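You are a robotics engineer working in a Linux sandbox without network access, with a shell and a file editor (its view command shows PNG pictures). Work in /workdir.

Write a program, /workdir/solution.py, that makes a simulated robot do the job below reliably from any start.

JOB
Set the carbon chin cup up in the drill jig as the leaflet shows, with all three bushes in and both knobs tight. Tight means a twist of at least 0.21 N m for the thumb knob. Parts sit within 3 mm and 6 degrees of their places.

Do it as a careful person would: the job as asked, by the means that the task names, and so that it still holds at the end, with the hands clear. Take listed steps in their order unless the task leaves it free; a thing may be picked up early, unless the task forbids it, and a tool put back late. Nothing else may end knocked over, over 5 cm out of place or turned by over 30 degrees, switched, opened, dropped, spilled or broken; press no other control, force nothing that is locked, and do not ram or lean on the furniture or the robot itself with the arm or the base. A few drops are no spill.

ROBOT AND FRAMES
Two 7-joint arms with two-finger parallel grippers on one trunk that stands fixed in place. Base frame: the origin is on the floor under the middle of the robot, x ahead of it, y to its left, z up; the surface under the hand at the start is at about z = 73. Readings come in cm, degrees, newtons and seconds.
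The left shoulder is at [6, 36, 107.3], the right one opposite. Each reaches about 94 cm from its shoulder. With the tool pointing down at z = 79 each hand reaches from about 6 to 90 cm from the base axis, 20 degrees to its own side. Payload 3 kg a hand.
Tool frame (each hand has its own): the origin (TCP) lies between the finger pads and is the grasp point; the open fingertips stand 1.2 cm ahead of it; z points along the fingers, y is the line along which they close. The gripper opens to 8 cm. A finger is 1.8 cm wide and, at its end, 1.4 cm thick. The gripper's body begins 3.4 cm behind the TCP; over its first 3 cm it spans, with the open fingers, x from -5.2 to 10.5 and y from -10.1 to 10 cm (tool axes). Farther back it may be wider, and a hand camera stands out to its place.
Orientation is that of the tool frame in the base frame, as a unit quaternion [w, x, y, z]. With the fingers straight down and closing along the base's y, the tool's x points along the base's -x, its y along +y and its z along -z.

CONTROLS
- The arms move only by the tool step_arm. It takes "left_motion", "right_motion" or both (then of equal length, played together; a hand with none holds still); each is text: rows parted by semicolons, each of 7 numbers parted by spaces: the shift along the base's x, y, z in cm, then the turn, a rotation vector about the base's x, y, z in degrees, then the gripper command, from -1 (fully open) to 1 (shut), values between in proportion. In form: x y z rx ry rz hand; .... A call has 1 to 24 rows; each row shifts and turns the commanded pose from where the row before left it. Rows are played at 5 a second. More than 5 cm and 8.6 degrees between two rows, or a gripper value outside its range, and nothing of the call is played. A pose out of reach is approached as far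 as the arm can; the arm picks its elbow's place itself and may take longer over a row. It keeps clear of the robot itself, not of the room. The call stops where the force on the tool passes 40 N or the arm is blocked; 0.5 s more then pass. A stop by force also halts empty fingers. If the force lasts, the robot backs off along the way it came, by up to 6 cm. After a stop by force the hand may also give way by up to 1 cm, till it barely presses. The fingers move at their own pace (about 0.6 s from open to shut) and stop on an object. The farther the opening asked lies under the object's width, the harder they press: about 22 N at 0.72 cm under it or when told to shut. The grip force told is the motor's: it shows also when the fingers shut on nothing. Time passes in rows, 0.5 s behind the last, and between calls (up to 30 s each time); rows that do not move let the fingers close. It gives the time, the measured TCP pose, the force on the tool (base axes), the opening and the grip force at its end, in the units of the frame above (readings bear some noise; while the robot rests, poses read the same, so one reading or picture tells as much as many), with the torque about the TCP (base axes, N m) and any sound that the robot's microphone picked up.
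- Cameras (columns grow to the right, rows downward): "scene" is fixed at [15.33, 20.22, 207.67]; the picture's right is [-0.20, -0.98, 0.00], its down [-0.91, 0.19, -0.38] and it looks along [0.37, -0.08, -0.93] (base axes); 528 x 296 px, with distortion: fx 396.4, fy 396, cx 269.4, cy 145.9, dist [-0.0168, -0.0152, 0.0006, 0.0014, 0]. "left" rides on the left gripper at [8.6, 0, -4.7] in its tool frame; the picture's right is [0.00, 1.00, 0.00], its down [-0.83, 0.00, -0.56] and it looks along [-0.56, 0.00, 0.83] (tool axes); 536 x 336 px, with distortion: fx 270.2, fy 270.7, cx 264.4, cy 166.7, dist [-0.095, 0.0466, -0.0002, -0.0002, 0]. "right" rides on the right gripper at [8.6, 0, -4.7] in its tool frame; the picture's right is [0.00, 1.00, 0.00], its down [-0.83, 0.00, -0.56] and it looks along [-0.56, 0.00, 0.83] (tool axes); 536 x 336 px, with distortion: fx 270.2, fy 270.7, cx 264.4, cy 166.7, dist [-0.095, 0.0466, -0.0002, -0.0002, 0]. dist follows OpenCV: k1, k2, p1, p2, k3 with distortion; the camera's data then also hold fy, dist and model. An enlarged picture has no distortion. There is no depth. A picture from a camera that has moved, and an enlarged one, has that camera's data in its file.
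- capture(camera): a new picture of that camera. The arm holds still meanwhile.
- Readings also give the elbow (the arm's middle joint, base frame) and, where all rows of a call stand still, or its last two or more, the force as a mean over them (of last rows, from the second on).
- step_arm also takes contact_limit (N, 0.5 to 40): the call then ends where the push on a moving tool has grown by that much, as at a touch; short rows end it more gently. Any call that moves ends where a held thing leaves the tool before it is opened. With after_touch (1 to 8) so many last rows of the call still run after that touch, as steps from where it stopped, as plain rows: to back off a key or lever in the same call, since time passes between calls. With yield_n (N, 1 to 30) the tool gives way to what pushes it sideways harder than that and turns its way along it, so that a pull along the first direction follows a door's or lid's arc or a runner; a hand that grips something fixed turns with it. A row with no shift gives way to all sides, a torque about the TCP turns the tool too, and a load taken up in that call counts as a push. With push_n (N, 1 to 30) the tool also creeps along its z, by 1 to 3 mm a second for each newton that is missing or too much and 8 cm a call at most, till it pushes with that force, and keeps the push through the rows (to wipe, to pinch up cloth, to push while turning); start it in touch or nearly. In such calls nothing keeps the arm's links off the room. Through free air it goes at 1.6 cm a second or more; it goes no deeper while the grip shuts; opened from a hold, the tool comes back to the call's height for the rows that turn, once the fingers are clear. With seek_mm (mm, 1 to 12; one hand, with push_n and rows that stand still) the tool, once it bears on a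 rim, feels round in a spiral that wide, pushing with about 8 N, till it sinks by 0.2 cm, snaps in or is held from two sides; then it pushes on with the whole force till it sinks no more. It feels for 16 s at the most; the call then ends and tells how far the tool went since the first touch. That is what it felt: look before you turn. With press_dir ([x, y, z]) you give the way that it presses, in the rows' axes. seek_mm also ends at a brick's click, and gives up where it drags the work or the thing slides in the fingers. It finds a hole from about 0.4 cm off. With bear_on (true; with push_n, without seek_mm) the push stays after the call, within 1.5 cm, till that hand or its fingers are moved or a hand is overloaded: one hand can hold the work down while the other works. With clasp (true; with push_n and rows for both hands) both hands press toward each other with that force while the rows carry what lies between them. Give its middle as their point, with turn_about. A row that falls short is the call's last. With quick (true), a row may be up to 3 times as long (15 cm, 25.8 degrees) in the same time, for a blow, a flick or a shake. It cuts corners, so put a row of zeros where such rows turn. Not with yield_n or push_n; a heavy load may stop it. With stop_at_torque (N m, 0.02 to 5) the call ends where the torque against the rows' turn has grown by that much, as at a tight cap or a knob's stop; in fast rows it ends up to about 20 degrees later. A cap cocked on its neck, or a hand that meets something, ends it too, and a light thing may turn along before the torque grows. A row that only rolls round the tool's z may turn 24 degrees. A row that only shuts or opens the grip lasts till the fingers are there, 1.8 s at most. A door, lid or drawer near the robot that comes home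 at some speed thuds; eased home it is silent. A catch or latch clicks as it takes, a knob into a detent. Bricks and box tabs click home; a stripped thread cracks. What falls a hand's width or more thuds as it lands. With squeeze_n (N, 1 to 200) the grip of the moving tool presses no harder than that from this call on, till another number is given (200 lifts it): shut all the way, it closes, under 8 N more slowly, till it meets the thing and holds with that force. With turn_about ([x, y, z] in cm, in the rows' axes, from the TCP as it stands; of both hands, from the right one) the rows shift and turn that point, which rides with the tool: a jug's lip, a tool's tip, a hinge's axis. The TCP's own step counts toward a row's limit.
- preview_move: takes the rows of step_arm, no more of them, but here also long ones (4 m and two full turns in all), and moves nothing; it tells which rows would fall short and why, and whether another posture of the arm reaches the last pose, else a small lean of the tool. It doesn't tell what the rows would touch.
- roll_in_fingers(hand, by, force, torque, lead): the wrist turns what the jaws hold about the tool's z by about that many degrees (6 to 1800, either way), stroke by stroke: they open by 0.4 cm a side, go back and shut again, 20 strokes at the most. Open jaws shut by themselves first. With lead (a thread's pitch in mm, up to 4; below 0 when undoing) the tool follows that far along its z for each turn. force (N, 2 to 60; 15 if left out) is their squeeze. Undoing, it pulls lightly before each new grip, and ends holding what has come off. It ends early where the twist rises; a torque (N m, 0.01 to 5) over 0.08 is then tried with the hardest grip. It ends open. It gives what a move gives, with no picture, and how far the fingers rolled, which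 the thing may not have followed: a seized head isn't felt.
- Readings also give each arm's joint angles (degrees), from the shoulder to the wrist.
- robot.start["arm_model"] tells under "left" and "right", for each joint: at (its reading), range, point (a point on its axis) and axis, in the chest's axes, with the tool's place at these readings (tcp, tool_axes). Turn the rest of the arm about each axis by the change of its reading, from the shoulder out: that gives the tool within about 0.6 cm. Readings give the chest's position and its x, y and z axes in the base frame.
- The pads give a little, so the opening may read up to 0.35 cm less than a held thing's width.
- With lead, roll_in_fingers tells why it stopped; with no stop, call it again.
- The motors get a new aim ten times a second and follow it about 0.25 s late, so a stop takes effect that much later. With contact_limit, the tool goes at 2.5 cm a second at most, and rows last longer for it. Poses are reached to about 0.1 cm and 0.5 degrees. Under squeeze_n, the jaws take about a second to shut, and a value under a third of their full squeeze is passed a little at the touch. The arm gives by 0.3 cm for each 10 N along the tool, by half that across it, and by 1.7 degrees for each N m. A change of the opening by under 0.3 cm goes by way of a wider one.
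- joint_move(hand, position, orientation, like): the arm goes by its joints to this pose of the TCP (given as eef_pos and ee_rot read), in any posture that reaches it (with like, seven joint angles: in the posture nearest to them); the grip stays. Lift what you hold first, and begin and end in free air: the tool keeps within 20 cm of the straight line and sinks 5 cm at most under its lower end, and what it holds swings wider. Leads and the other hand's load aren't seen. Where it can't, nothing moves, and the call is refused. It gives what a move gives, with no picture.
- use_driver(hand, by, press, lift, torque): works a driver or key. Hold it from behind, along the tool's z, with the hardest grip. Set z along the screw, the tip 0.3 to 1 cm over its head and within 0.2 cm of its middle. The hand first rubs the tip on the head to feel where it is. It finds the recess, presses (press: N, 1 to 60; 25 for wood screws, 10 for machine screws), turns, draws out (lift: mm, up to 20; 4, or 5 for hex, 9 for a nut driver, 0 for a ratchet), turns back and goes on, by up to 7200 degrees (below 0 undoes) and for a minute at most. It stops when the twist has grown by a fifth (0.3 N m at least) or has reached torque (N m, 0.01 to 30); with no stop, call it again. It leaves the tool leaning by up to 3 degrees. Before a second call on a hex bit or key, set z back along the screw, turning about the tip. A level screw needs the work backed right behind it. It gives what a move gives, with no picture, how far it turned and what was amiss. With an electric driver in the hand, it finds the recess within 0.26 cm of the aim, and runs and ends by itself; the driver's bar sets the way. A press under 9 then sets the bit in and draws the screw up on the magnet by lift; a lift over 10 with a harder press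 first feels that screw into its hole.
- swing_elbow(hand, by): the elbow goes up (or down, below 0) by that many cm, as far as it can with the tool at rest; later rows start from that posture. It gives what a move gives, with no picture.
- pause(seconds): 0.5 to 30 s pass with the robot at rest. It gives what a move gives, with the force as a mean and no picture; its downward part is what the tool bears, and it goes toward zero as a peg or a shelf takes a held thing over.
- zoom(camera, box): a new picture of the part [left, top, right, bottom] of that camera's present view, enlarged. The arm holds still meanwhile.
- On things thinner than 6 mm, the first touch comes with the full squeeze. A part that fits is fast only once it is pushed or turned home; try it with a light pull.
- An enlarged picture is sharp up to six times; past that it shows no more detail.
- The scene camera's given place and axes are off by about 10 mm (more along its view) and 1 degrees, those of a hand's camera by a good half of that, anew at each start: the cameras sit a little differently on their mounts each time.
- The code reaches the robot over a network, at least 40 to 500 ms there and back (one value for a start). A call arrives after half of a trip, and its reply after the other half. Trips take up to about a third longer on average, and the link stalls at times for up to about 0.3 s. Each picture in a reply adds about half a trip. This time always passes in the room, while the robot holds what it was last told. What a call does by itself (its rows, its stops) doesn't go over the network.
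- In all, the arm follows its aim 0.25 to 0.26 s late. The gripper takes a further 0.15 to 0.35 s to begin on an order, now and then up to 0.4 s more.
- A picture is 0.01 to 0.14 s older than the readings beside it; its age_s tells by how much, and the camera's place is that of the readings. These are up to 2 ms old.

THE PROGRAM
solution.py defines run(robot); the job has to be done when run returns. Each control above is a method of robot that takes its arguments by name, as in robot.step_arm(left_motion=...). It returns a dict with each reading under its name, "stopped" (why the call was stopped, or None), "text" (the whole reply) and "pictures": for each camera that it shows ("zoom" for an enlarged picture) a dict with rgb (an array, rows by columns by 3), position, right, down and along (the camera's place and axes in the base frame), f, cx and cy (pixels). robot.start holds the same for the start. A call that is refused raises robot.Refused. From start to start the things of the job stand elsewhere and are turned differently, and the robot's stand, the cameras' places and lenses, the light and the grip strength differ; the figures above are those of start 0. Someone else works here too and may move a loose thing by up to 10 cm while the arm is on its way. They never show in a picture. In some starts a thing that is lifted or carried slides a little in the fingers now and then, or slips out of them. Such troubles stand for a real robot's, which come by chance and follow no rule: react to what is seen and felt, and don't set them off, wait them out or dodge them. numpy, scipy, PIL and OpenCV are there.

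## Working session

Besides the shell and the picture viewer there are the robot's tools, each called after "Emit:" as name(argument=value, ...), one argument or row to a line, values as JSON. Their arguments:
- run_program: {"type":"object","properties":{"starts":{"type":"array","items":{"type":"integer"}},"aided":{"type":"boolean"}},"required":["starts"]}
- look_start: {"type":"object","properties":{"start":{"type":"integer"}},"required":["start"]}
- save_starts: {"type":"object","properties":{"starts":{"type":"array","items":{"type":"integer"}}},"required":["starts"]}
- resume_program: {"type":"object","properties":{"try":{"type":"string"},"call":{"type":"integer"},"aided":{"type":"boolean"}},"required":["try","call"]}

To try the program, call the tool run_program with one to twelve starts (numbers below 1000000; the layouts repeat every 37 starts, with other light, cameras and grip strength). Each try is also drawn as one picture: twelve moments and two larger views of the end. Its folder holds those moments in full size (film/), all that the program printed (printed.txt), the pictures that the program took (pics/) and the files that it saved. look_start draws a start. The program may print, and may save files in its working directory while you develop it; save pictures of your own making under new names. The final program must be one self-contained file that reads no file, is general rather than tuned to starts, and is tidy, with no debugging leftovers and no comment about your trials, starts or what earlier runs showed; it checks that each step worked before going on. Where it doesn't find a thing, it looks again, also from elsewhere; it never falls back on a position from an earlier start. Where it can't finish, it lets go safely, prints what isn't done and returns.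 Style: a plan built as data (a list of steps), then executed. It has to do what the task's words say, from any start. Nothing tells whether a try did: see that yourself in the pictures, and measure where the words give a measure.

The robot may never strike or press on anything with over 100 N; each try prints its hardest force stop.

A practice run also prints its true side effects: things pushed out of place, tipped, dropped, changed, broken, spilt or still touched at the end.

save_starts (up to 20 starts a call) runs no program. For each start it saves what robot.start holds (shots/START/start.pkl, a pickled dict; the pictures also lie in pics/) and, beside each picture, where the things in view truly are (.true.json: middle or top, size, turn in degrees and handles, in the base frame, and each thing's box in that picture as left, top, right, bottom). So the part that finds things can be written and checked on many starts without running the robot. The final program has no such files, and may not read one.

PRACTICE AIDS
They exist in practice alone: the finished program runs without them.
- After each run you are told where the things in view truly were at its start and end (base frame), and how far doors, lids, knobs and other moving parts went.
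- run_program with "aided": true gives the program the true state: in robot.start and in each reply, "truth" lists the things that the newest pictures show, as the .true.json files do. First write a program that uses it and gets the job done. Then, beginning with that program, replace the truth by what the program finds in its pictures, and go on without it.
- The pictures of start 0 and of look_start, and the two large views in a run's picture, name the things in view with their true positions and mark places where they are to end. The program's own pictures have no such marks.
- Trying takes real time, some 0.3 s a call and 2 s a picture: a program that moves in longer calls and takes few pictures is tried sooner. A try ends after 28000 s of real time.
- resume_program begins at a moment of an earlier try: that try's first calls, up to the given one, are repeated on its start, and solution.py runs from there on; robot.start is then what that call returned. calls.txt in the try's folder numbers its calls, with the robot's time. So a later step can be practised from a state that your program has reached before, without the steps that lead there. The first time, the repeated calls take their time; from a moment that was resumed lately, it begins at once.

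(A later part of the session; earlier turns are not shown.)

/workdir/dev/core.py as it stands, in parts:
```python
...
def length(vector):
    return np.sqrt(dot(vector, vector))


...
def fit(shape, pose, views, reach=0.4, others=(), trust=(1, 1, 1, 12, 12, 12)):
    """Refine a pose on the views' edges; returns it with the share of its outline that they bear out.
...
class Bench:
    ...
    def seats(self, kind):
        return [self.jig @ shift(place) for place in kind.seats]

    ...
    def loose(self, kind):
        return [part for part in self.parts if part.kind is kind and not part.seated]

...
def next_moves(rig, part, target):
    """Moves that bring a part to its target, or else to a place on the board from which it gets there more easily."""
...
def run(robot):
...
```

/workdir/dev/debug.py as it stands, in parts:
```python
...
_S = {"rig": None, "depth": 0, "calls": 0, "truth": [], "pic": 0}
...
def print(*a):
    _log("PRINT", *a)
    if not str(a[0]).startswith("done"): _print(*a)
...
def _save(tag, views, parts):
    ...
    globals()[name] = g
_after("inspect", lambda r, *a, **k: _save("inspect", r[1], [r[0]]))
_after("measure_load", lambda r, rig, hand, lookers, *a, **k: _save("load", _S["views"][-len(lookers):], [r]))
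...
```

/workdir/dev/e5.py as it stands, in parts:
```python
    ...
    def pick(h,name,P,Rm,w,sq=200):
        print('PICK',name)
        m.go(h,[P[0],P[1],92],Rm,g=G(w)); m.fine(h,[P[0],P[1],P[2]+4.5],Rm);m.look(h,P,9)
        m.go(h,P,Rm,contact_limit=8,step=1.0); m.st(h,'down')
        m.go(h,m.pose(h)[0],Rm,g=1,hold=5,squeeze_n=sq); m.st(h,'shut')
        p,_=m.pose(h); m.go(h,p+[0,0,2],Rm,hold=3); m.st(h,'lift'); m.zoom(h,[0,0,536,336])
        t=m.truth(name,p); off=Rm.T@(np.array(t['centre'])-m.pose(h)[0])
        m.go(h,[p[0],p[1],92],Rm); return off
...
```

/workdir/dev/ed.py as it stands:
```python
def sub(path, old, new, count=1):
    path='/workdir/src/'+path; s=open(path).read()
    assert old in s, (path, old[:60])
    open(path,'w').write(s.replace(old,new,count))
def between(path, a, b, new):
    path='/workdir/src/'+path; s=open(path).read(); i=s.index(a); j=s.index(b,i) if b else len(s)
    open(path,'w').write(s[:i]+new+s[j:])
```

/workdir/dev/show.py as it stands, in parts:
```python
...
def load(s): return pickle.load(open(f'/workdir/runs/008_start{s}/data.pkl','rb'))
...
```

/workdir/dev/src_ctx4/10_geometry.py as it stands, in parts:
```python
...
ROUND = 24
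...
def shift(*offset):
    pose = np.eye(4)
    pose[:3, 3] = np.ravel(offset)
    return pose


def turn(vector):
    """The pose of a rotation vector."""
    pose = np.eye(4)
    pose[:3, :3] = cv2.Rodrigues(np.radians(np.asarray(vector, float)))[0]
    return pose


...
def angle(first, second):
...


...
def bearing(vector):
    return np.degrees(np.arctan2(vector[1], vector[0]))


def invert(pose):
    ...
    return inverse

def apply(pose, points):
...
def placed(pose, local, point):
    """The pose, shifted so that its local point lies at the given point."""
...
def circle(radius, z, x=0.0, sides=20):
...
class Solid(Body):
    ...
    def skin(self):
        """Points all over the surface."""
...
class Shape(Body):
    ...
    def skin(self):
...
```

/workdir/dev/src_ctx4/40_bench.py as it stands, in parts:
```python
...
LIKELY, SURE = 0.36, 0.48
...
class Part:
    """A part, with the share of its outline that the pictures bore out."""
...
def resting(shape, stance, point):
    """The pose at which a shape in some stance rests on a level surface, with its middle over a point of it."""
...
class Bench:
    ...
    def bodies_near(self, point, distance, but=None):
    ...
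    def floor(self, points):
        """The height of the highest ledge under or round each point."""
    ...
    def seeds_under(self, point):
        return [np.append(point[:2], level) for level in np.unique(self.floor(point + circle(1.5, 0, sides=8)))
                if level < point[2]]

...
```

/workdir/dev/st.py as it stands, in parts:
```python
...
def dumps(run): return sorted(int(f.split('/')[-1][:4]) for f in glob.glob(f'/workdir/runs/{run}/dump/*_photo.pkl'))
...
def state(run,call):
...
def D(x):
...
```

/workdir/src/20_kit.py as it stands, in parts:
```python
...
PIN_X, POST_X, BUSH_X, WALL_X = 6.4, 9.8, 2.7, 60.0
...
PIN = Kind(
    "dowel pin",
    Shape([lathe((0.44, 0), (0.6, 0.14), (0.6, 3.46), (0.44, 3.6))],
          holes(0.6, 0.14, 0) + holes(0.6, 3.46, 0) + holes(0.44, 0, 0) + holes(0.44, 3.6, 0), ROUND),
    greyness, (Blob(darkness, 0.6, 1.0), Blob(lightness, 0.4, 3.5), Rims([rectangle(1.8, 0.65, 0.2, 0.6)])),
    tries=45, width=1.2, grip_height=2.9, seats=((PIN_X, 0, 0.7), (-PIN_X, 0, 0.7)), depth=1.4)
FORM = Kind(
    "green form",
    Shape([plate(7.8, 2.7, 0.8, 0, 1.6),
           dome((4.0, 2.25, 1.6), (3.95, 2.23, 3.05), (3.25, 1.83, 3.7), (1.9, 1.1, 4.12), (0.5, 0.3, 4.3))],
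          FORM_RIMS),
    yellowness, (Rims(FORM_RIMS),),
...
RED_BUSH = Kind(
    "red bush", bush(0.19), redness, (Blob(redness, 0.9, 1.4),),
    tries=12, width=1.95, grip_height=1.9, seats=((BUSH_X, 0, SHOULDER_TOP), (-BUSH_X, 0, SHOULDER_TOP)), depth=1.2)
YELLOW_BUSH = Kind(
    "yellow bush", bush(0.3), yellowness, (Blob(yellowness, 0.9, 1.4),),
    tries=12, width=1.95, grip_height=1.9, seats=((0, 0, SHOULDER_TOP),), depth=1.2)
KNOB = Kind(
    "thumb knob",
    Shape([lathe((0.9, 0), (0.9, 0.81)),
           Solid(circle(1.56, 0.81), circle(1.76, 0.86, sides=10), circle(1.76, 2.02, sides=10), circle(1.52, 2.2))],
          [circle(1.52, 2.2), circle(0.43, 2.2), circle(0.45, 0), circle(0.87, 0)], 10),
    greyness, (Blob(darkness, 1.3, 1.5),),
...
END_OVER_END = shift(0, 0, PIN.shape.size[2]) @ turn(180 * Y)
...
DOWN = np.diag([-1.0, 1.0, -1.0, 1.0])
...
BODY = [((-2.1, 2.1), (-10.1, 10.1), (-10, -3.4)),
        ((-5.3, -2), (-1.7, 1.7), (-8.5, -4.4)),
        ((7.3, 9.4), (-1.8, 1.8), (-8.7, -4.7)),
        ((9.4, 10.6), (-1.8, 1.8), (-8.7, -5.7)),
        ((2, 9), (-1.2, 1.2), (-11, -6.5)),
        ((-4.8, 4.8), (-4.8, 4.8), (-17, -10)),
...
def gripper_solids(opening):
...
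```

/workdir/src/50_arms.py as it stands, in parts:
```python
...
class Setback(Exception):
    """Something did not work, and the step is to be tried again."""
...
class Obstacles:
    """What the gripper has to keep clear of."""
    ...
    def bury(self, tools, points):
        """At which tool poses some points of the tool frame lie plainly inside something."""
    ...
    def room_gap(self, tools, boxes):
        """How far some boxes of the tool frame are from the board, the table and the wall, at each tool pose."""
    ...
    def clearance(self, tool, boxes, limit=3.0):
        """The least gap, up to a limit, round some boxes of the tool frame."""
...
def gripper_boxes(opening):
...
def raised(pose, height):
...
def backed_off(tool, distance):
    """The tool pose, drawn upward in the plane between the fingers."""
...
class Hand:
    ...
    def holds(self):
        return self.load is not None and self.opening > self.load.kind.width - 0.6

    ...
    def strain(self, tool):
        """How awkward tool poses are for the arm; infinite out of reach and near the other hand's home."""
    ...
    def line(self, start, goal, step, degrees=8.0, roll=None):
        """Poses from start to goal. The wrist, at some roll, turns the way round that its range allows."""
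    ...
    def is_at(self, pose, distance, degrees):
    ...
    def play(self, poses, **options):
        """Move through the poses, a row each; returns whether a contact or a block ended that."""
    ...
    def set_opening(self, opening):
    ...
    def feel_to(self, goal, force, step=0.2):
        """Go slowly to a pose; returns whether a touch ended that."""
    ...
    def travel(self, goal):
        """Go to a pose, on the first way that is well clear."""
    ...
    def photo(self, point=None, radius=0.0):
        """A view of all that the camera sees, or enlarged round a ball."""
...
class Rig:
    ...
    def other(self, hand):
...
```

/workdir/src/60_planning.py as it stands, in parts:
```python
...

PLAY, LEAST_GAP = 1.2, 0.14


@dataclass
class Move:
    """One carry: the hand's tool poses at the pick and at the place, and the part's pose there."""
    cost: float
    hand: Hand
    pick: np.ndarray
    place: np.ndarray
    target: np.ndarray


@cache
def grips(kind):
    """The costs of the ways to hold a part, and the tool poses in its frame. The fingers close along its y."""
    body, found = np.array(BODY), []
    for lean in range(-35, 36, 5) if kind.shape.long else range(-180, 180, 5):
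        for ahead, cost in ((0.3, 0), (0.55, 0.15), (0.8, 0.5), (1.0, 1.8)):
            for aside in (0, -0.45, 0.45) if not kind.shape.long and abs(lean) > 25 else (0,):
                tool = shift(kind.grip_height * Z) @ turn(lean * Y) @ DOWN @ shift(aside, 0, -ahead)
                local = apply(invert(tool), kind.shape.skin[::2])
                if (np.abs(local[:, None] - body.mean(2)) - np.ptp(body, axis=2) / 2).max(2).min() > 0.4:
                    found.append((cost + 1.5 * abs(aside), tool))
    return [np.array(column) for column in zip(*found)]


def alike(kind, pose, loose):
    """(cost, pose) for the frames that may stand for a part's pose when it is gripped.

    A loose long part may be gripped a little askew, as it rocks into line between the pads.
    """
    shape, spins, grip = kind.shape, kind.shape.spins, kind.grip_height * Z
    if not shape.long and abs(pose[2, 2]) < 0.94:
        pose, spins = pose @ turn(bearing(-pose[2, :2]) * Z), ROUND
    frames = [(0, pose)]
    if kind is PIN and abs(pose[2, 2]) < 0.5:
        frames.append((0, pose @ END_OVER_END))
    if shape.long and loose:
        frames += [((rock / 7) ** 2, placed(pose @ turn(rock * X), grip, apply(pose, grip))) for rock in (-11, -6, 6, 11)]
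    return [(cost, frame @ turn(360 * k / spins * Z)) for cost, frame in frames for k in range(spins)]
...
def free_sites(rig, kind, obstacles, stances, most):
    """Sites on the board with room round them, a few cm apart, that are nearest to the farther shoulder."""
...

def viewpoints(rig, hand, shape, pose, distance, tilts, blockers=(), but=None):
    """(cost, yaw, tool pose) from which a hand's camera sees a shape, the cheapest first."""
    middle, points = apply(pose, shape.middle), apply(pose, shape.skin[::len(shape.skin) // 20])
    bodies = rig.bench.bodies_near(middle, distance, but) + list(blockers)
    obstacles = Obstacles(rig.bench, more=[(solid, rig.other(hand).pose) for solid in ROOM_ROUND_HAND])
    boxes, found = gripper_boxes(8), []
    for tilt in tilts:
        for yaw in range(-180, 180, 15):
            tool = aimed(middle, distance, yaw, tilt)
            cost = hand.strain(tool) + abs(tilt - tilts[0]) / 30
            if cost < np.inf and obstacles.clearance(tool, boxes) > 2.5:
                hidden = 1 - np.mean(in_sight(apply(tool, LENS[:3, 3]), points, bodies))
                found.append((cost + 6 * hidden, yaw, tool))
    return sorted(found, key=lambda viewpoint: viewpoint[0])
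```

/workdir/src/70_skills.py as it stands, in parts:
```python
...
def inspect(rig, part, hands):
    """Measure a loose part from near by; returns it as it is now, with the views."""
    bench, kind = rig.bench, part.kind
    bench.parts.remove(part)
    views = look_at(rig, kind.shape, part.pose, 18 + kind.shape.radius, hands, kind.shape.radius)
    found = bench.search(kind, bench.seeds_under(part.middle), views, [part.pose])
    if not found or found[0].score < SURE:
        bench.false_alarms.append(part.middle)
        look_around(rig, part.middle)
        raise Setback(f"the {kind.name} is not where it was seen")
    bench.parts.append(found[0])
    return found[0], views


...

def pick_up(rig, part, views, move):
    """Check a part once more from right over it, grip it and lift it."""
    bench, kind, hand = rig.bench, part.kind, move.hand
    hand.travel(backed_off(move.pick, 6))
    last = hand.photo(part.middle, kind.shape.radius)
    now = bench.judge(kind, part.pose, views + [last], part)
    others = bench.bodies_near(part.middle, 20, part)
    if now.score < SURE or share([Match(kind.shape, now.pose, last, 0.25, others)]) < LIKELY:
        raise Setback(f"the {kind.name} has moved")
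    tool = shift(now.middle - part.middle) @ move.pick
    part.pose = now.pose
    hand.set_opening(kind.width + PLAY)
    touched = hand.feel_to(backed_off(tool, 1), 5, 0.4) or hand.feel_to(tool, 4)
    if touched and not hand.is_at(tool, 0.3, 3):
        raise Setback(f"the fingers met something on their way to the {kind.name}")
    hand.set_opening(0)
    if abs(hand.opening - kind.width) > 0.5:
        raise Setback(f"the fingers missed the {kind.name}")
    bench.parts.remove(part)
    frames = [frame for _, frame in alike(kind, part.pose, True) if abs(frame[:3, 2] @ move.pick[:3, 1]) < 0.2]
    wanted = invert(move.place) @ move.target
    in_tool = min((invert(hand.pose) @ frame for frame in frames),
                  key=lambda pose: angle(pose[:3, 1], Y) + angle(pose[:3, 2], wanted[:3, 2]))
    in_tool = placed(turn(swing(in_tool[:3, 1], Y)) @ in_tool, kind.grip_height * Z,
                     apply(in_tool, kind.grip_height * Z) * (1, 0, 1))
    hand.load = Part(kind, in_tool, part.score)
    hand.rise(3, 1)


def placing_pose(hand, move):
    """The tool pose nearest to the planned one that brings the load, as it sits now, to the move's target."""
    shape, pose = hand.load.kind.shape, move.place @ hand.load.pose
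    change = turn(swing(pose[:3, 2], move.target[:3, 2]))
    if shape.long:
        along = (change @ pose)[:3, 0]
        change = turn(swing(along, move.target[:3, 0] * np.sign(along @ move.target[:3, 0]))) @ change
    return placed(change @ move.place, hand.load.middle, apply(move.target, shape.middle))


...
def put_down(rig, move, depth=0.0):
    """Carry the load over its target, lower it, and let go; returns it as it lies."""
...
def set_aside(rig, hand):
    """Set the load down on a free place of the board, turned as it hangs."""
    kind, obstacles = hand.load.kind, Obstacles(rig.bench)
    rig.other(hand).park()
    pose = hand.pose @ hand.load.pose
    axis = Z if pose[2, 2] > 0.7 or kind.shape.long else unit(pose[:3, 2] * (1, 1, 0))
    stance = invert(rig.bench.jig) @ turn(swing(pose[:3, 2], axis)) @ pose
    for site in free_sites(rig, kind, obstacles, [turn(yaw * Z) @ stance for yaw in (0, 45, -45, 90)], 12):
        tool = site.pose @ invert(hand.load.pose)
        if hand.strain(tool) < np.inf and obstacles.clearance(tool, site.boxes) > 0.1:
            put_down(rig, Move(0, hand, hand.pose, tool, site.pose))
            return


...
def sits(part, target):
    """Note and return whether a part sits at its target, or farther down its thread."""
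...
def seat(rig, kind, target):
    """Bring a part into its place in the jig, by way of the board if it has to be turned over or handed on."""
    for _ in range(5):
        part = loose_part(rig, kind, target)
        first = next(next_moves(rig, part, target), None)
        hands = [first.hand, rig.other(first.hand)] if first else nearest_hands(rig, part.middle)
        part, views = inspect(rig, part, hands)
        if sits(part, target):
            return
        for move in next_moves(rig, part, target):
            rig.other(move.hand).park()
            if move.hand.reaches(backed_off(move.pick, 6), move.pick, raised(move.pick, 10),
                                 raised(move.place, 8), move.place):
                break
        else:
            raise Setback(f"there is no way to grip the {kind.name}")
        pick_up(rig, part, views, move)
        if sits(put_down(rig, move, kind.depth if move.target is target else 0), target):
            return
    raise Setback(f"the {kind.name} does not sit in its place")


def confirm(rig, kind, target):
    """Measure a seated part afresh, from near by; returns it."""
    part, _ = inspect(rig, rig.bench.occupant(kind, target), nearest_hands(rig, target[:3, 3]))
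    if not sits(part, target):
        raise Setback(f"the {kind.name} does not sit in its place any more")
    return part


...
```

```bash
cd /workdir; cat > dev/t_moves.py <<'E'
from st import *
from itertools import islice
def getstate(run,call,kind,back=False):
    for c in (sorted([x for x in dumps(run) if x<=call],reverse=True) if back else [x for x in dumps(run) if x>call]):
        rig=state(run,c)
        if rig.bench.loose(kind): return rig,c
def show(run,call,kind,seat=0,n=3,near=None,back=False):
    rig,c=getstate(run,call,kind,back); b=rig.bench; target=b.seats(kind)[seat]
    L=b.loose(kind)
    p=min(L,key=lambda p:length(p.middle-(target[:3,3] if near is None else np.array(near))))
    print(run,c,D(p)); t=time.process_time()
    for m in islice(next_moves(rig,p,target),n): print('   %.1fs'%(time.process_time()-t),D(m),'DIRECT' if m.target is target else m.target[:3,3])
    print('   end %.1fs'%(time.process_time()-t))
if __name__=='__main__':
    show('016_start2',341,RED_BUSH,1)
    show('016_start2',249,RED_BUSH,0,near=(48,-25,75))
    show('016_start15',295,YELLOW_BUSH)
    show('016_start15',253,YELLOW_BUSH)
    show('016_start6',192,FORM,back=True)
    show('016_start11',440,KNOB,1)
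    show('016_start17',328,YELLOW_BUSH,back=True)
E
dev/py dev/t_moves.py
```

```text
016_start2 343 <red bush [ 55.19 -32.74  73.83] ax=[-0.28  0.96 -0.01] yaw=-86 sc=0.71>
   13.3s <move right 11.04 pick=T([ 55.03 -32.17  74.62] yaw=-74 lean=[4. 1.]) place=T([48.86 -0.4  75.8 ] yaw=45 lean=[-4.  4.]) target ax=[-0.71 -0.71  0.  ]> [50.15  0.9  75.01]
   13.3s <move right 11.36 pick=T([ 54.97 -31.97  74.61] yaw=106 lean=[-10.  -3.]) place=T([48.71  0.57 75.8 ] yaw=135 lean=[-7. -7.]) target ax=[-0.71  0.71  0.  ]> [50.15 -0.87 75.01]
   13.3s <move right 11.37 pick=T([ 55.01 -32.11  74.62] yaw=-74 lean=[-0. -0.]) place=T([48.83  5.56 75.81] yaw=45 lean=[ 0. -0.]) target ax=[-0.71 -0.71  0.  ]> [50.17  6.9  75.01]
   end 13.3s
016_start2 252 <red bush [ 48.23 -24.97  75.29] ax=[-0.  0.  1.] yaw=0 sc=0.83>
   2.5s <move left 2.12 pick=T([ 48.19 -24.91  76.74] yaw=-60 lean=[-4. -3.]) place=T([59.32 14.75 83.68] yaw=-90 lean=[-5.  0.]) target ax=[0. 0. 1.]> DIRECT
   2.5s <move left 2.23 pick=T([ 48.21 -24.9   76.74] yaw=-75 lean=[-5. -1.]) place=T([59.34 14.75 83.68] yaw=-105 lean=[-5.  1.]) target ax=[0. 0. 1.]> DIRECT
   2.5s <move left 2.24 pick=T([ 48.18 -24.92  76.74] yaw=-45 lean=[-4. -4.]) place=T([59.36 14.74 83.68] yaw=-120 lean=[-4.  3.]) target ax=[0. 0. 1.]> DIRECT
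   end 2.6s
016_start15 298 <yellow bush [53.82  5.13 74.98] ax=[ 0.67  0.74 -0.  ] yaw=-132 sc=0.78>
   9.7s <move left 13.48 pick=T([54.07  5.42 75.74] yaw=-132 lean=[ 15. -13.]) place=T([53.87  5.06 75.75] yaw=-0 lean=[ 0. 20.]) target ax=[-1.  0.  0.]> [55.5   5.06 75.  ]
   9.7s <move left 13.75 pick=T([54.07  5.42 75.74] yaw=-132 lean=[ 15. -13.]) place=T([53.87 -0.94 75.75] yaw=-0 lean=[ 0. 20.]) target ax=[-1.  0.  0.]> [55.5  -0.94 75.  ]
   15.0s <move left 16.66 pick=T([53.79  5.1  75.83] yaw=-132 lean=[ 11. -10.]) place=T([53.97 -0.97 76.05] yaw=-41 lean=[ 11. -10.]) target ax=[-0.68  0.68 -0.26]> [55.1  -1.79 75.57]
   end 15.0s
016_start15 255 <yellow bush [ 56.1  -41.09  74.27] ax=[ 0.  0. -1.] yaw=-180 sc=0.76>
   5.3s <move right 8.47 pick=T([ 56.49 -41.09  74.65] yaw=0 lean=[ 0. 45.]) place=T([54.06  4.88 75.71] yaw=45 lean=[ 21. -21.]) target ax=[ 0.68  0.68 -0.26]> [53.4   4.21 75.57]
   5.3s <move right 8.63 pick=T([ 56.57 -41.09  74.61] yaw=0 lean=[ 0. 50.]) place=T([54.1  -1.08 75.79] yaw=45 lean=[ 18. -18.]) target ax=[ 0.68  0.68 -0.26]> [53.39 -1.79 75.57]
   5.3s <move right 9.18 pick=T([ 56.49 -41.09  74.65] yaw=0 lean=[ 0. 45.]) place=T([53.98 -0.94 75.71] yaw=0 lean=[  0. -30.]) target ax=[ 0.97  0.   -0.26]> [53.04 -0.94 75.57]
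   end 5.3s
016_start6 189 <green form [81.67 16.49 76.13] ax=[0. 0. 1.] yaw=73 sc=0.85>
   0.4s <move left 3.16 pick=T([81.66 16.44 75.73] yaw=-107 lean=[ 5. -1.]) place=T([69.26  1.93 77.87] yaw=-90 lean=[5. 0.]) target ax=[0. 0. 1.]> DIRECT
   0.4s <move left 4.56 pick=T([81.66 16.44 75.73] yaw=-107 lean=[ 5. -1.]) place=T([69.26  1.93 77.87] yaw=-90 lean=[5. 0.]) target ax=[0. 0. 1.]> DIRECT
   1.8s <move left 5.27 pick=T([81.67 16.49 75.73] yaw=-107 lean=[-0.  0.]) place=T([75.24 19.99 75.77] yaw=-60 lean=[ 0. -0.]) target ax=[0. 0. 1.]> [75.24 19.99 74.02]
   end 1.8s
016_start11 443 <thumb knob [ 48.69 -29.3   74.43] ax=[-0.75  0.06  0.66] yaw=175 sc=0.79>
   0.8s <move right 2.46 pick=T([ 48.14 -29.26  75.23] yaw=-4 lean=[ -2. -23.]) place=T([64.33 -2.57 84.95] yaw=90 lean=[-25.   0.]) target ax=[0. 0. 1.]> DIRECT
   0.8s <move right 2.99 pick=T([ 48.09 -29.25  75.21] yaw=176 lean=[ -2. -28.]) place=T([64.44 -2.95 84.97] yaw=126 lean=[16. 12.]) target ax=[0. 0. 1.]> DIRECT
   0.8s <move right 3.51 pick=T([ 48.09 -29.25  75.21] yaw=-4 lean=[ -2. -28.]) place=T([64.51 -2.86 84.97] yaw=-18 lean=[ 6. 19.]) target ax=[0. 0. 1.]> DIRECT
   end 0.8s
016_start17 328 <yellow bush [ 56.32 -20.53  75.26] ax=[-0. -0.  1.] yaw=-0 sc=0.61>
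   2.3s <move left 2.59 pick=T([ 56.32 -20.53  76.71] yaw=-150 lean=[ 0. -0.]) place=T([69.29 11.95 83.74] yaw=-75 lean=[ 0. -0.]) target ax=[0. 0. 1.]> DIRECT
   2.3s <move left 2.62 pick=T([ 56.2  -20.46  76.7 ] yaw=-30 lean=[-5. -9.]) place=T([69.36 12.07 83.73] yaw=-120 lean=[-9.  5.]) target ax=[0. 0. 1.]> DIRECT
   2.3s <move left 2.63 pick=T([ 56.32 -20.53  76.71] yaw=-135 lean=[ 0. -0.]) place=T([69.29 11.95 83.74] yaw=-90 lean=[ 0. -0.]) target ax=[0. 0. 1.]> DIRECT
   end 2.3s
```

```bash
cd /workdir; cat > /tmp/e.py <<'E'
from ed import *
between('60_planning.py','PLAY, LEAST_GAP','def viewpoints',
'''PLAY, LEAST_GAP = 1.2, 0.14

# Costs and turns: a long part gripped askew rocks into line between the pads, a round one set down askew rights itself.
ROCKED = [((rock / 7) ** 2, rock * X) for rock in (-11, -6, 6, 11)]
TIPPED = [(0.8, tilt * Y) for tilt in (-8, 8)]


@dataclass
class Move:
    """One carry: the width gripped, the tool poses at the pick and at the place, and the part's pose there."""
    cost: float
    hand: Hand
    width: float
    pick: np.ndarray
    place: np.ndarray
    target: np.ndarray


@cache
def grips(kind, by_ends):
    """The costs of the ways to hold a part, and the tool poses in its frame. The fingers close along its y or z."""
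    shape, body, found = kind.shape, np.array(BODY), []
    if by_ends:
        holds = [(0, shift(shape.middle) @ turn(side * X) @ DOWN) for side in (-90, 90)]
    else:
        holds = [(1.5 * abs(aside), shift(kind.grip_height * Z) @ turn(lean * Y) @ DOWN @ shift(aside * X))
                 for lean in (range(-35, 36, 5) if shape.long else range(-180, 180, 5))
                 for aside in ((0, -0.45, 0.45) if not shape.long and abs(lean) > 25 else (0,))]
    for cost, hold in holds:
        for ahead, more in ((0.3, 0), (0.55, 0.15), (0.8, 0.5), (1.0, 1.8)):
            local = apply(shift(ahead * Z) @ invert(hold), shape.skin[::2])
            if (np.abs(local[:, None] - body.mean(2)) - np.ptp(body, axis=2) / 2).max(2).min() > 0.4:
                found.append((cost + more, hold @ shift(-ahead * Z)))
    return [np.array(column) for column in zip(*found)]


def alike(kind, pose, askew):
    """(cost, pose) for the frames that may stand for a part's pose when it is gripped, also some turns askew."""
    spins, grip = kind.shape.spins, kind.grip_height * Z
    if not kind.shape.long and abs(pose[2, 2]) < 0.94:
        pose, spins = pose @ turn(bearing(-pose[2, :2]) * Z), ROUND
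    ends = [pose, pose @ END_OVER_END] if kind is PIN and abs(pose[2, 2]) < 0.5 else [pose]
    frames = [end @ turn(360 * k / spins * Z) for end in ends for k in range(spins)]
    return [(cost, placed(frame @ turn(vector), grip, apply(frame, grip)))
            for cost, vector in [(0, np.zeros(3)), *askew] for frame in frames]


class Site:
    """A part's pose, with the tool poses that hold it there by grip and frame, and their costs for each hand."""

    def __init__(self, rig, kind, pose, obstacles, askew=(), by_ends=False):
        self.pose, self.obstacles, self.width = pose, obstacles, kind.shape.size[2] if by_ends else kind.width
        self.boxes, (self.grip_costs, holds) = gripper_boxes(self.width + PLAY), grips(kind, by_ends)
        frame_costs, self.frames = (np.array(column) for column in zip(*alike(kind, pose, askew)))
        self.tools = self.frames @ holds[:, None]
        lean = angle(self.tools[..., :3, 2], -Z)
        usable = (lean < 72) & (np.abs(self.tools[..., 2, 1]) < 0.36)
        usable[usable] = obstacles.room_gap(self.tools[usable], self.boxes) > LEAST_GAP
        self.costs = np.full((len(rig.hands), *lean.shape), np.inf)
        self.costs[:, usable] = [hand.strain(self.tools[usable]) for hand in rig.hands]
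        self.costs += frame_costs + lean / 50 + (lean / 40) ** 2
        self.checked = set()

    def sifted(self):
        """The site, less the tool poses that are plainly blocked."""
        blocked = np.isfinite(self.costs).any(0)
        points = np.vstack([solid.skin[::9] for solid in gripper_solids(self.width + PLAY)])
        blocked[blocked] = self.obstacles.bury(self.tools[blocked], points)
        self.costs[:, blocked] = np.inf
        return self

    def check(self, grip, frame):
        """Add the cost of tight room round a tool pose and on the way to it; returns whether it was known."""
        if (grip, frame) in self.checked:
            return True
        gap = 0.8
        for up in (0, 1.5, 3, 6):
            if gap > LEAST_GAP:
                gap = self.obstacles.clearance(backed_off(self.tools[grip, frame], up), self.boxes, gap)
        self.costs[:, grip, frame] += 0.25 / gap - 0.3 if gap > LEAST_GAP else np.inf
        self.checked.add((grip, frame))
        return False


def carries(rig, start, end):
    """Moves from one site to another, the cheapest first and unlike each other."""
    sites = (start, end)
    extra = [np.zeros((len(rig.hands), 1, len(site.frames))) for site in sites]
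    totals = start.grip_costs + start.costs.min(2) + end.costs.min(2)
    for _ in range(2500):
        hand, grip = np.unravel_index(np.argmin(totals), totals.shape)
        if totals[hand, grip] == np.inf:
            return
        first, last = (np.argmin(site.costs[hand, grip] + more[hand, 0]) for site, more in zip(sites, extra))
        rows = [grip]
        if start.check(grip, first) and end.check(grip, last):
            yield Move(totals[hand, grip], rig.hands[hand], start.width,
                       start.tools[grip, first], end.tools[grip, last], end.frames[last])
            extra[0][hand, 0, first] += 0.7
            extra[1][hand, 0, last] += 0.7
            rows = slice(None)
        totals[:, rows] = start.grip_costs[rows] + sum(
            (site.costs[:, rows] + more).min(2) for site, more in zip(sites, extra))


def free_poses(bench, shape, obstacles, stances, most):
    """Poses on the board with room round them, a few cm apart; those near both shoulders and off the jig come first."""
    ranked = []
    for x in range(-33, 34, 3):
        for y in range(-14, 13, 2):
            point = apply(bench.jig, np.array([x, y, 0]))
            cloud = obstacles.cloud[length(obstacles.cloud - point) < shape.radius + 6]
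            cost = length(np.abs(point[:2]) + (-6, 36)) / 6 + max(11 - np.hypot(max(abs(x) - POST_X, 0), y), 0) / 3
            for stance in stances if bench.floor(point[None])[0] < point[2] + 0.5 else ():
                pose = resting(shape, bench.jig @ stance, point)
                room = length(np.maximum(np.abs(apply(invert(pose), cloud) - shape.middle) - shape.size / 2, 0))
                if room.min(initial=4) > 1.2:
                    ranked.append((cost - room.min(initial=4), pose))
    chosen = []
    for _, pose in sorted(ranked, key=lambda pair: pair[0]):
        if len(chosen) < most and all(length(pose[:3, 3] - other[:3, 3]) > 5 for other in chosen):
            chosen.append(pose)
    return chosen


def next_moves(rig, part, target):
    """Moves that bring a part to its target, or else to a place on the board from which it gets there more easily."""
    kind, shape, obstacles = part.kind, part.kind.shape, Obstacles(rig.bench, part)

    def site(pose, askew=(), by_ends=False):
        return Site(rig, kind, pose, obstacles, askew, by_ends)

    def laid(foot, yaw, tilt):
        return resting(shape, turn(yaw * Z) @ turn(tilt * Y), foot.pose[:3, 3])

    def route(*legs):
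        """A list with the cheapest move for the first pair of sites, at the cost of all the pairs; or an empty one."""
        moves = list(takewhile(bool, (next(carries(rig, *leg), None) for leg in legs)))
        return [replace(moves[0], cost=sum(move.cost + 1.5 for move in moves) - 1.5)] if len(moves) == len(legs) else []

    def cheapest_first(moves):
        return sorted(moves, key=lambda move: move.cost)

    start, end = site(part.pose, ROCKED if shape.long else ()).sifted(), site(target).sifted()
    direct = list(islice(carries(rig, start, end), 5))
    yield from [move for move in direct if move.cost < 5]
    stances = [turn(yaw * Z) for yaw in range(0, 180, 30 if shape.long else 180)]
    feet = [site(pose, () if shape.long else TIPPED) for pose in free_poses(rig.bench, shape, obstacles, stances, 8)]
    yield from cheapest_first([move for move in direct if move.cost >= 5] + [
        move for foot in feet for move in route((start, foot), (foot, end))])
    if not shape.long:
        beds = [(foot, yaw, site(laid(foot, yaw, 90))) for foot in feet[:3] for yaw in range(0, 360, 45)]
        for tilt, by_ends in ((90, False), (105, False), (120, False), (90, True)):
            origin = site(part.pose, (), by_ends).sifted()
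            yield from cheapest_first(move for foot, yaw, bed in beds for move in route(
                (origin, site(laid(foot, yaw, tilt), (), by_ends)), (bed, foot)))


''')
sub('10_geometry.py','import islice','import islice, takewhile')
sub('50_arms.py','self.opening > self.load.kind.width - 0.6','self.opening > 0.5')
between('70_skills.py','def pick_up(','def placing_pose',
'''def pick_up(rig, part, move):
    """Check a part once more from right over it, grip it and lift it."""
    bench, kind, hand = rig.bench, part.kind, move.hand
    hand.travel(backed_off(move.pick, 6))
    view, others = hand.photo(part.middle, kind.shape.radius), bench.bodies_near(part.middle, 20, part)
    if fit(kind.shape, part.pose, [view], 0.3, others, trust=(0.2, 0.2, 0.2, 0.5, 0.5, 1))[1] < LIKELY:
        raise Setback(f"the {kind.name} has moved")
    hand.set_opening(move.width + PLAY)
    touched = hand.feel_to(backed_off(move.pick, 1), 5, 0.4) or hand.feel_to(move.pick, 4)
    if touched and not hand.is_at(move.pick, 0.3, 3):
        raise Setback(f"the fingers met something on their way to the {kind.name}")
    hand.set_opening(0)
    if abs(hand.opening - move.width) > 0.5:
        raise Setback(f"the fingers missed the {kind.name}")
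    bench.parts.remove(part)
    short = apply(invert(hand.pose), move.pick[:3, 3]) * (1, 0, 1)
    hand.load = Part(kind, shift(short) @ invert(move.place) @ move.target, part.score)
    lift(rig, hand)


def lift(rig, hand):
    """Lift the load, and draw it in from the table's near edge as far as there is room."""
    jig, obstacles, start = rig.bench.jig, Obstacles(rig.bench), hand.aim
    outside = max(apply(invert(jig), start[:3, 3])[1] - 10, 0)
    for inward in (outside, outside / 2, 0):
        way = hand.line(raised(start, 1.7), shift(3 * Z - inward * jig[:3, 1]) @ start, 2)
        if all(obstacles.clearance(pose, hand.boxes) > 0.3 for pose in way):
            break
    hand.play([raised(start, 0.7), raised(start, 1.7)] + way)


''')
sub('70_skills.py','''    for site in free_sites(rig, kind, obstacles, [turn(yaw * Z) @ stance for yaw in (0, 45, -45, 90)], 12):
        tool = site.pose @ invert(hand.load.pose)
        if hand.strain(tool) < np.inf and obstacles.clearance(tool, site.boxes) > 0.1:
            put_down(rig, Move(0, hand, hand.pose, tool, site.pose))
''','''    for target in free_poses(rig.bench, kind.shape, obstacles, [turn(yaw * Z) @ stance for yaw in (0, 45, -45, 90)], 12):
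        tool = target @ invert(hand.load.pose)
        if hand.strain(tool) < np.inf and obstacles.clearance(tool, gripper_boxes(hand.opening + PLAY)) > 0.1:
            put_down(rig, Move(0, hand, hand.opening, hand.pose, tool, target))
''')
sub('70_skills.py','''        pick_up(rig, part, views, move)
        if sits(put_down(rig, move, kind.depth if move.target is target else 0), target):''',
'''        pick_up(rig, part, move)
        direct = np.allclose(move.target[:3, 3], target[:3, 3])
        if sits(put_down(rig, move, kind.depth if direct else 0), target):''')
sub('70_skills.py','part, views = inspect(rig, part, hands)','part = inspect(rig, part, hands)')
sub('70_skills.py','returns it as it is now, with the views.','returns it as it is now.')
sub('70_skills.py','    return found[0], views\n','    return found[0]\n')
sub('70_skills.py','part, _ = inspect(','part = inspect(')
sub('40_bench.py','''        return [np.append(point[:2], level) for level in np.unique(self.floor(point + circle(1.5, 0, sides=8)))
                if level < point[2]]''','''        return [np.append(point[:2], level) for level in np.unique(self.floor(point + circle(1.5, 0, sides=8)))
                if level < point[2] + 0.5]''')
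sub('../dev/debug.py','_save("inspect", r[1], [r[0]]))','_save("inspect", _S["views"][-2:], [r]))')
sub('../dev/t_moves.py',"m.target is target","np.allclose(m.target[:3,3],target[:3,3])")
E
dev/py /tmp/e.py; dev/build.sh; dev/py dev/t_moves.py
```

```text
016_start2 343 <red bush [ 55.19 -32.74  73.83] ax=[-0.28  0.96 -0.01] yaw=-86 sc=0.71>
   8.1s <move right 10.60 pick=T([ 54.96 -31.94  74.72] yaw=106 lean=[-39. -11.]) place=T([48.67  5.4  76.18] yaw=45 lean=[ 30. -30.]) target ax=[0.1  0.1  0.99]> [49.1   5.83 74.01]
   8.1s <move right 10.69 pick=T([ 54.96 -31.94  74.72] yaw=106 lean=[-39. -11.]) place=T([48.69 11.4  76.18] yaw=45 lean=[ 30. -30.]) target ax=[0.1  0.1  0.99]> [49.12 11.83 74.01]
   8.1s <move right 11.36 pick=T([ 54.96 -31.94  74.72] yaw=106 lean=[-39. -11.]) place=T([48.71 17.4  76.18] yaw=45 lean=[ 30. -30.]) target ax=[0.1  0.1  0.99]> [49.14 17.83 74.01]
   end 8.1s
016_start2 252 <red bush [ 48.23 -24.97  75.29] ax=[-0.  0.  1.] yaw=0 sc=0.83>
   2.3s <move left 2.12 pick=T([ 48.19 -24.91  76.74] yaw=-60 lean=[-4. -3.]) place=T([59.32 14.75 83.68] yaw=-90 lean=[-5.  0.]) target ax=[0. 0. 1.]> DIRECT
   2.3s <move left 2.23 pick=T([ 48.21 -24.9   76.74] yaw=-75 lean=[-5. -1.]) place=T([59.34 14.75 83.68] yaw=-105 lean=[-5.  1.]) target ax=[0. 0. 1.]> DIRECT
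   2.3s <move left 2.24 pick=T([ 48.18 -24.92  76.74] yaw=-45 lean=[-4. -4.]) place=T([59.36 14.74 83.68] yaw=-120 lean=[-4.  3.]) target ax=[0. 0. 1.]> DIRECT
   end 2.3s
016_start15 298 <yellow bush [53.82  5.13 74.98] ax=[ 0.67  0.74 -0.  ] yaw=-132 sc=0.78>
   15.8s <move left 12.81 pick=T([54.07  5.42 75.74] yaw=-132 lean=[ 15. -13.]) place=T([53.87 -6.94 75.75] yaw=-0 lean=[ 0. 20.]) target ax=[-1.  0.  0.]> [55.49 -6.94 75.  ]
   15.8s <move left 12.82 pick=T([54.07  5.42 75.74] yaw=-132 lean=[ 15. -13.]) place=T([53.87  5.06 75.75] yaw=-0 lean=[ 0. 20.]) target ax=[-1.  0.  0.]> [55.5   5.06 75.  ]
   15.8s <move left 13.02 pick=T([53.83  5.14 75.64] yaw=-132 lean=[ 11. -10.]) place=T([54.24 -6.94 75.66] yaw=45 lean=[-11.  11.]) target ax=[-0.71 -0.71  0.  ]> [55.13 -6.05 75.  ]
   end 15.8s
016_start15 255 <yellow bush [ 56.1  -41.09  74.27] ax=[ 0.  0. -1.] yaw=-180 sc=0.76>
   end 16.4s
016_start6 189 <green form [81.67 16.49 76.13] ax=[0. 0. 1.] yaw=73 sc=0.85>
   0.4s <move left 3.16 pick=T([81.66 16.44 75.73] yaw=-107 lean=[ 5. -1.]) place=T([69.26  1.93 77.87] yaw=-90 lean=[5. 0.]) target ax=[0. 0. 1.]> DIRECT
   0.4s <move left 4.56 pick=T([81.66 16.44 75.73] yaw=-107 lean=[ 5. -1.]) place=T([69.26  1.93 77.87] yaw=-90 lean=[5. 0.]) target ax=[0. 0. 1.]> DIRECT
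   1.9s <move left 5.27 pick=T([81.67 16.49 75.73] yaw=-107 lean=[-0.  0.]) place=T([75.24 19.99 75.77] yaw=-60 lean=[ 0. -0.]) target ax=[0. 0. 1.]> [75.24 19.99 74.02]
   end 1.9s
016_start11 443 <thumb knob [ 48.69 -29.3   74.43] ax=[-0.75  0.06  0.66] yaw=175 sc=0.79>
   0.8s <move right 2.46 pick=T([ 48.14 -29.26  75.23] yaw=-4 lean=[ -2. -23.]) place=T([64.33 -2.57 84.95] yaw=90 lean=[-25.   0.]) target ax=[0. 0. 1.]> DIRECT
   0.8s <move right 2.99 pick=T([ 48.09 -29.25  75.21] yaw=176 lean=[ -2. -28.]) place=T([64.44 -2.95 84.97] yaw=126 lean=[16. 12.]) target ax=[0. 0. 1.]> DIRECT
   0.8s <move right 3.51 pick=T([ 48.09 -29.25  75.21] yaw=-4 lean=[ -2. -28.]) place=T([64.51 -2.86 84.97] yaw=-18 lean=[ 6. 19.]) target ax=[0. 0. 1.]> DIRECT
   end 0.8s
016_start17 328 <yellow bush [ 56.32 -20.53  75.26] ax=[-0. -0.  1.] yaw=-0 sc=0.61>
   2.8s <move left 2.59 pick=T([ 56.32 -20.53  76.71] yaw=-150 lean=[ 0. -0.]) place=T([69.29 11.95 83.74] yaw=-75 lean=[ 0. -0.]) target ax=[0. 0. 1.]> DIRECT
   2.8s <move left 2.62 pick=T([ 56.2  -20.46  76.7 ] yaw=-30 lean=[-5. -9.]) place=T([69.36 12.07 83.73] yaw=-120 lean=[-9.  5.]) target ax=[0. 0. 1.]> DIRECT
   2.8s <move left 2.63 pick=T([ 56.32 -20.53  76.71] yaw=-135 lean=[ 0. -0.]) place=T([69.29 11.95 83.74] yaw=-90 lean=[ 0. -0.]) target ax=[0. 0. 1.]> DIRECT
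   end 2.8s
```

```bash
cd /workdir; cat > /tmp/q.py <<'E'
from t_moves import *
import cProfile,pstats
grips(YELLOW_BUSH,False)
cProfile.run("show('016_start15',295,YELLOW_BUSH)",'/tmp/p')
pstats.Stats('/tmp/p').sort_stats('cumtime').print_stats(22)
E
dev/py /tmp/q.py | cut -c1-170 | tail -32
```

```text
Mon Dec 21 20:58:26 2026    /tmp/p

         686128 function calls (684030 primitive calls) in 14.726 seconds

   Ordered by: cumulative time
   List reduced from 387 to 22 due to restriction <22>

   ncalls  tottime  percall  cumtime  percall filename:lineno(function)
        1    0.000    0.000   14.726   14.726 {built-in method builtins.exec}
        1    0.016    0.016   14.726   14.726 <string>:1(<module>)
        1    0.002    0.002   14.710   14.710 /workdir/dev/t_moves.py:7(show)
        4    0.001    0.000   14.677    3.669 /workdir/dev/core.py:1286(next_moves)
5050/3034    0.009    0.000    9.451    0.003 {built-in method builtins.sorted}
        2    0.000    0.000    9.445    4.723 /workdir/dev/core.py:1301(cheapest_first)
        5    0.001    0.000    9.445    1.889 /workdir/dev/core.py:1315(<genexpr>)
       32    0.001    0.000    8.602    0.269 /workdir/dev/core.py:1296(route)
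       77    0.001    0.000    8.600    0.112 /workdir/dev/core.py:1298(<genexpr>)
       63    0.137    0.002    8.600    0.137 /workdir/dev/core.py:1245(carries)
       46    0.000    0.000    8.599    0.187 {built-in method builtins.next}
     1998    0.059    0.000    8.230    0.004 /workdir/dev/core.py:1232(check)
     1732    4.137    0.002    7.859    0.005 /workdir/dev/core.py:919(clearance)
       59    0.001    0.000    3.491    0.059 /workdir/dev/core.py:1290(site)
       59    0.357    0.006    3.490    0.059 /workdir/dev/core.py:1211(__init__)
     1791    1.332    0.001    3.149    0.002 /workdir/dev/core.py:911(room_gap)
    17910    2.234    0.000    2.234    0.000 {method 'reduce' of 'numpy.ufunc' objects}
     1691    0.025    0.000    1.910    0.001 {method 'sum' of 'numpy.ndarray' objects}
       25    0.177    0.007    1.724    0.069 /workdir/dev/core.py:165(skin)
        1    0.000    0.000    1.594    1.594 /workdir/dev/core.py:893(__init__)
```

```bash
cd /workdir; cat > /tmp/e.py <<'E'
from ed import *
between('60_planning.py','    def sifted(self):','    def check(','')
sub('60_planning.py','''        self.costs = np.full((len(rig.hands)''','''        skin = np.vstack([solid.skin[::17] for solid in gripper_solids(self.width + PLAY)])
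        usable[usable] = ~obstacles.bury(self.tools[usable], skin)
        self.costs = np.full((len(rig.hands)''')
sub('60_planning.py','.sifted()','',5)
sub('60_planning.py','''def free_poses(bench, shape, obstacles, stances, most):
    """Poses on the board with room round them, a few cm apart; those near both shoulders and off the jig come first."""''',
'''def free_poses(bench, shape, obstacles, stances, most, berth=11):
    """Poses on the board with room round them, a few cm apart; first those in easy reach and a berth off the jig."""''')
sub('60_planning.py','max(11 - np.hypot(max(abs(x) - POST_X, 0), y), 0) / 3','max(berth - np.hypot(max(abs(x) - POST_X, 0), y), 0) / 2')
between('60_planning.py','    def route(*legs):','def viewpoints',
'''    def best(origin, goal):
        return list(islice(carries(rig, origin, goal), 1))

    def routes(first, second, blocked=np.inf):
        """A list with the best move between a pair of sites, at the cost with a second carry; or an empty one."""
        moves = [replace(move, cost=move.cost + min([after.cost + 1.5 for after in best(*second)], default=blocked))
                 for move in best(*first)]
        return [move for move in moves if move.cost < np.inf]

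    def cheapest_first(moves):
        return sorted(moves, key=lambda move: move.cost)

    start, end = site(part.pose, ROCKED if shape.long else ()), site(target)
    direct = list(islice(carries(rig, start, end), 5))
    yield from [move for move in direct if move.cost < 5]
    stances = [turn(yaw * Z) for yaw in range(0, 180, 30 if shape.long else 180)]
    feet = [site(pose, () if shape.long else TIPPED) for pose in free_poses(rig.bench, shape, obstacles, stances, 8)]
    yield from cheapest_first([move for move in direct if move.cost >= 5] + [
        move for foot in feet for move in routes((start, foot), (foot, end))])
    if not shape.long:
        feet = [site(pose, TIPPED) for pose in free_poses(rig.bench, shape, obstacles, stances, 3, berth=18)]
        beds = [(foot, yaw, site(laid(foot, yaw, 90))) for foot in feet for yaw in range(0, 360, 45)]
        for tilt, by_ends in ((90, False), (105, False), (120, False), (90, True)):
            origin = site(part.pose, (), by_ends)
            yield from cheapest_first(move for foot, yaw, bed in beds for move in routes(
                (origin, site(laid(foot, yaw, tilt), (), by_ends)), (bed, foot), blocked=15))


''')
sub('10_geometry.py','import islice, takewhile','import islice')
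E
dev/py /tmp/e.py; dev/build.sh; dev/py dev/t_moves.py
```

```text
016_start2 343 <red bush [ 55.19 -32.74  73.83] ax=[-0.28  0.96 -0.01] yaw=-86 sc=0.71>
   9.8s <move right 10.60 pick=T([ 54.96 -31.94  74.72] yaw=106 lean=[-39. -11.]) place=T([48.67  5.4  76.18] yaw=45 lean=[ 30. -30.]) target ax=[0.1  0.1  0.99]> [49.1   5.83 74.01]
   9.8s <move right 10.69 pick=T([ 54.96 -31.94  74.72] yaw=106 lean=[-39. -11.]) place=T([48.69 11.4  76.18] yaw=45 lean=[ 30. -30.]) target ax=[0.1  0.1  0.99]> [49.12 11.83 74.01]
   9.8s <move right 11.36 pick=T([ 54.96 -31.94  74.72] yaw=106 lean=[-39. -11.]) place=T([48.71 17.4  76.18] yaw=45 lean=[ 30. -30.]) target ax=[0.1  0.1  0.99]> [49.14 17.83 74.01]
   end 9.8s
016_start2 252 <red bush [ 48.23 -24.97  75.29] ax=[-0.  0.  1.] yaw=0 sc=0.83>
   2.2s <move left 2.12 pick=T([ 48.19 -24.91  76.74] yaw=-60 lean=[-4. -3.]) place=T([59.32 14.75 83.68] yaw=-90 lean=[-5.  0.]) target ax=[0. 0. 1.]> DIRECT
   2.2s <move left 2.23 pick=T([ 48.21 -24.9   76.74] yaw=-75 lean=[-5. -1.]) place=T([59.34 14.75 83.68] yaw=-105 lean=[-5.  1.]) target ax=[0. 0. 1.]> DIRECT
   2.2s <move left 2.24 pick=T([ 48.18 -24.92  76.74] yaw=-45 lean=[-4. -4.]) place=T([59.36 14.74 83.68] yaw=-120 lean=[-4.  3.]) target ax=[0. 0. 1.]> DIRECT
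   end 2.2s
016_start15 298 <yellow bush [53.82  5.13 74.98] ax=[ 0.67  0.74 -0.  ] yaw=-132 sc=0.78>
   13.8s <move left 10.83 pick=T([54.07  5.42 75.74] yaw=-132 lean=[ 15. -13.]) place=T([55.89 35.06 75.75] yaw=-0 lean=[ 0. 20.]) target ax=[-1.  0.  0.]> [57.52 35.06 75.  ]
   13.8s <move left 10.88 pick=T([54.07  5.42 75.74] yaw=-132 lean=[ 15. -13.]) place=T([55.89 29.06 75.75] yaw=-0 lean=[ 0. 20.]) target ax=[-1.  0.  0.]> [57.51 29.06 75.  ]
   13.8s <move left 11.64 pick=T([54.07  5.42 75.74] yaw=-132 lean=[ 15. -13.]) place=T([56.   29.33 75.75] yaw=-45 lean=[14. 14.]) target ax=[-0.71  0.71  0.  ]> [57.15 28.18 75.  ]
   end 13.8s
016_start15 255 <yellow bush [ 56.1  -41.09  74.27] ax=[ 0.  0. -1.] yaw=-180 sc=0.76>
   14.9s <move right 16.97 pick=T([ 56.57 -41.09  74.61] yaw=0 lean=[ 0. 50.]) place=T([ 64.23 -28.14  75.79] yaw=90 lean=[25. -0.]) target ax=[ 0.    0.97 -0.26]> [ 64.23 -29.15  75.57]
   14.9s <move right 17.18 pick=T([ 56.57 -41.09  74.61] yaw=0 lean=[ 0. 50.]) place=T([ 64.43 -27.94  75.79] yaw=180 lean=[ 0. 25.]) target ax=[-0.97  0.   -0.26]> [ 65.44 -27.94  75.57]
   14.9s <move right 17.50 pick=T([ 56.49 -41.09  74.65] yaw=0 lean=[ 0. 45.]) place=T([ 64.04 -28.13  75.71] yaw=45 lean=[ 21. -21.]) target ax=[ 0.68  0.68 -0.26]> [ 63.38 -28.8   75.57]
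   end 14.9s
016_start6 189 <green form [81.67 16.49 76.13] ax=[0. 0. 1.] yaw=73 sc=0.85>
   0.5s <move left 3.16 pick=T([81.66 16.44 75.73] yaw=-107 lean=[ 5. -1.]) place=T([69.26  1.93 77.87] yaw=-90 lean=[5. 0.]) target ax=[0. 0. 1.]> DIRECT
   0.5s <move left 4.56 pick=T([81.66 16.44 75.73] yaw=-107 lean=[ 5. -1.]) place=T([69.26  1.93 77.87] yaw=-90 lean=[5. 0.]) target ax=[0. 0. 1.]> DIRECT
   1.9s <move left 5.56 pick=T([81.69 16.53 75.73] yaw=73 lean=[-5.  2.]) place=T([69.26  1.93 77.87] yaw=-90 lean=[5. 0.]) target ax=[0. 0. 1.]> DIRECT
   end 1.9s
016_start11 443 <thumb knob [ 48.69 -29.3   74.43] ax=[-0.75  0.06  0.66] yaw=175 sc=0.79>
   0.8s <move right 2.46 pick=T([ 48.14 -29.26  75.23] yaw=-4 lean=[ -2. -23.]) place=T([64.33 -2.57 84.95] yaw=90 lean=[-25.   0.]) target ax=[0. 0. 1.]> DIRECT
   0.8s <move right 2.99 pick=T([ 48.09 -29.25  75.21] yaw=176 lean=[ -2. -28.]) place=T([64.44 -2.95 84.97] yaw=126 lean=[16. 12.]) target ax=[0. 0. 1.]> DIRECT
   0.8s <move right 3.51 pick=T([ 48.09 -29.25  75.21] yaw=-4 lean=[ -2. -28.]) place=T([64.51 -2.86 84.97] yaw=-18 lean=[ 6. 19.]) target ax=[0. 0. 1.]> DIRECT
   end 0.8s
016_start17 328 <yellow bush [ 56.32 -20.53  75.26] ax=[-0. -0.  1.] yaw=-0 sc=0.61>
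   2.1s <move left 2.59 pick=T([ 56.32 -20.53  76.71] yaw=-150 lean=[ 0. -0.]) place=T([69.29 11.95 83.74] yaw=-75 lean=[ 0. -0.]) target ax=[0. 0. 1.]> DIRECT
   2.1s <move left 2.62 pick=T([ 56.2  -20.46  76.7 ] yaw=-30 lean=[-5. -9.]) place=T([69.36 12.07 83.73] yaw=-120 lean=[-9.  5.]) target ax=[0. 0. 1.]> DIRECT
   2.1s <move left 2.63 pick=T([ 56.32 -20.53  76.71] yaw=-135 lean=[ 0. -0.]) place=T([69.29 11.95 83.74] yaw=-90 lean=[ 0. -0.]) target ax=[0. 0. 1.]> DIRECT
   end 2.1s
```

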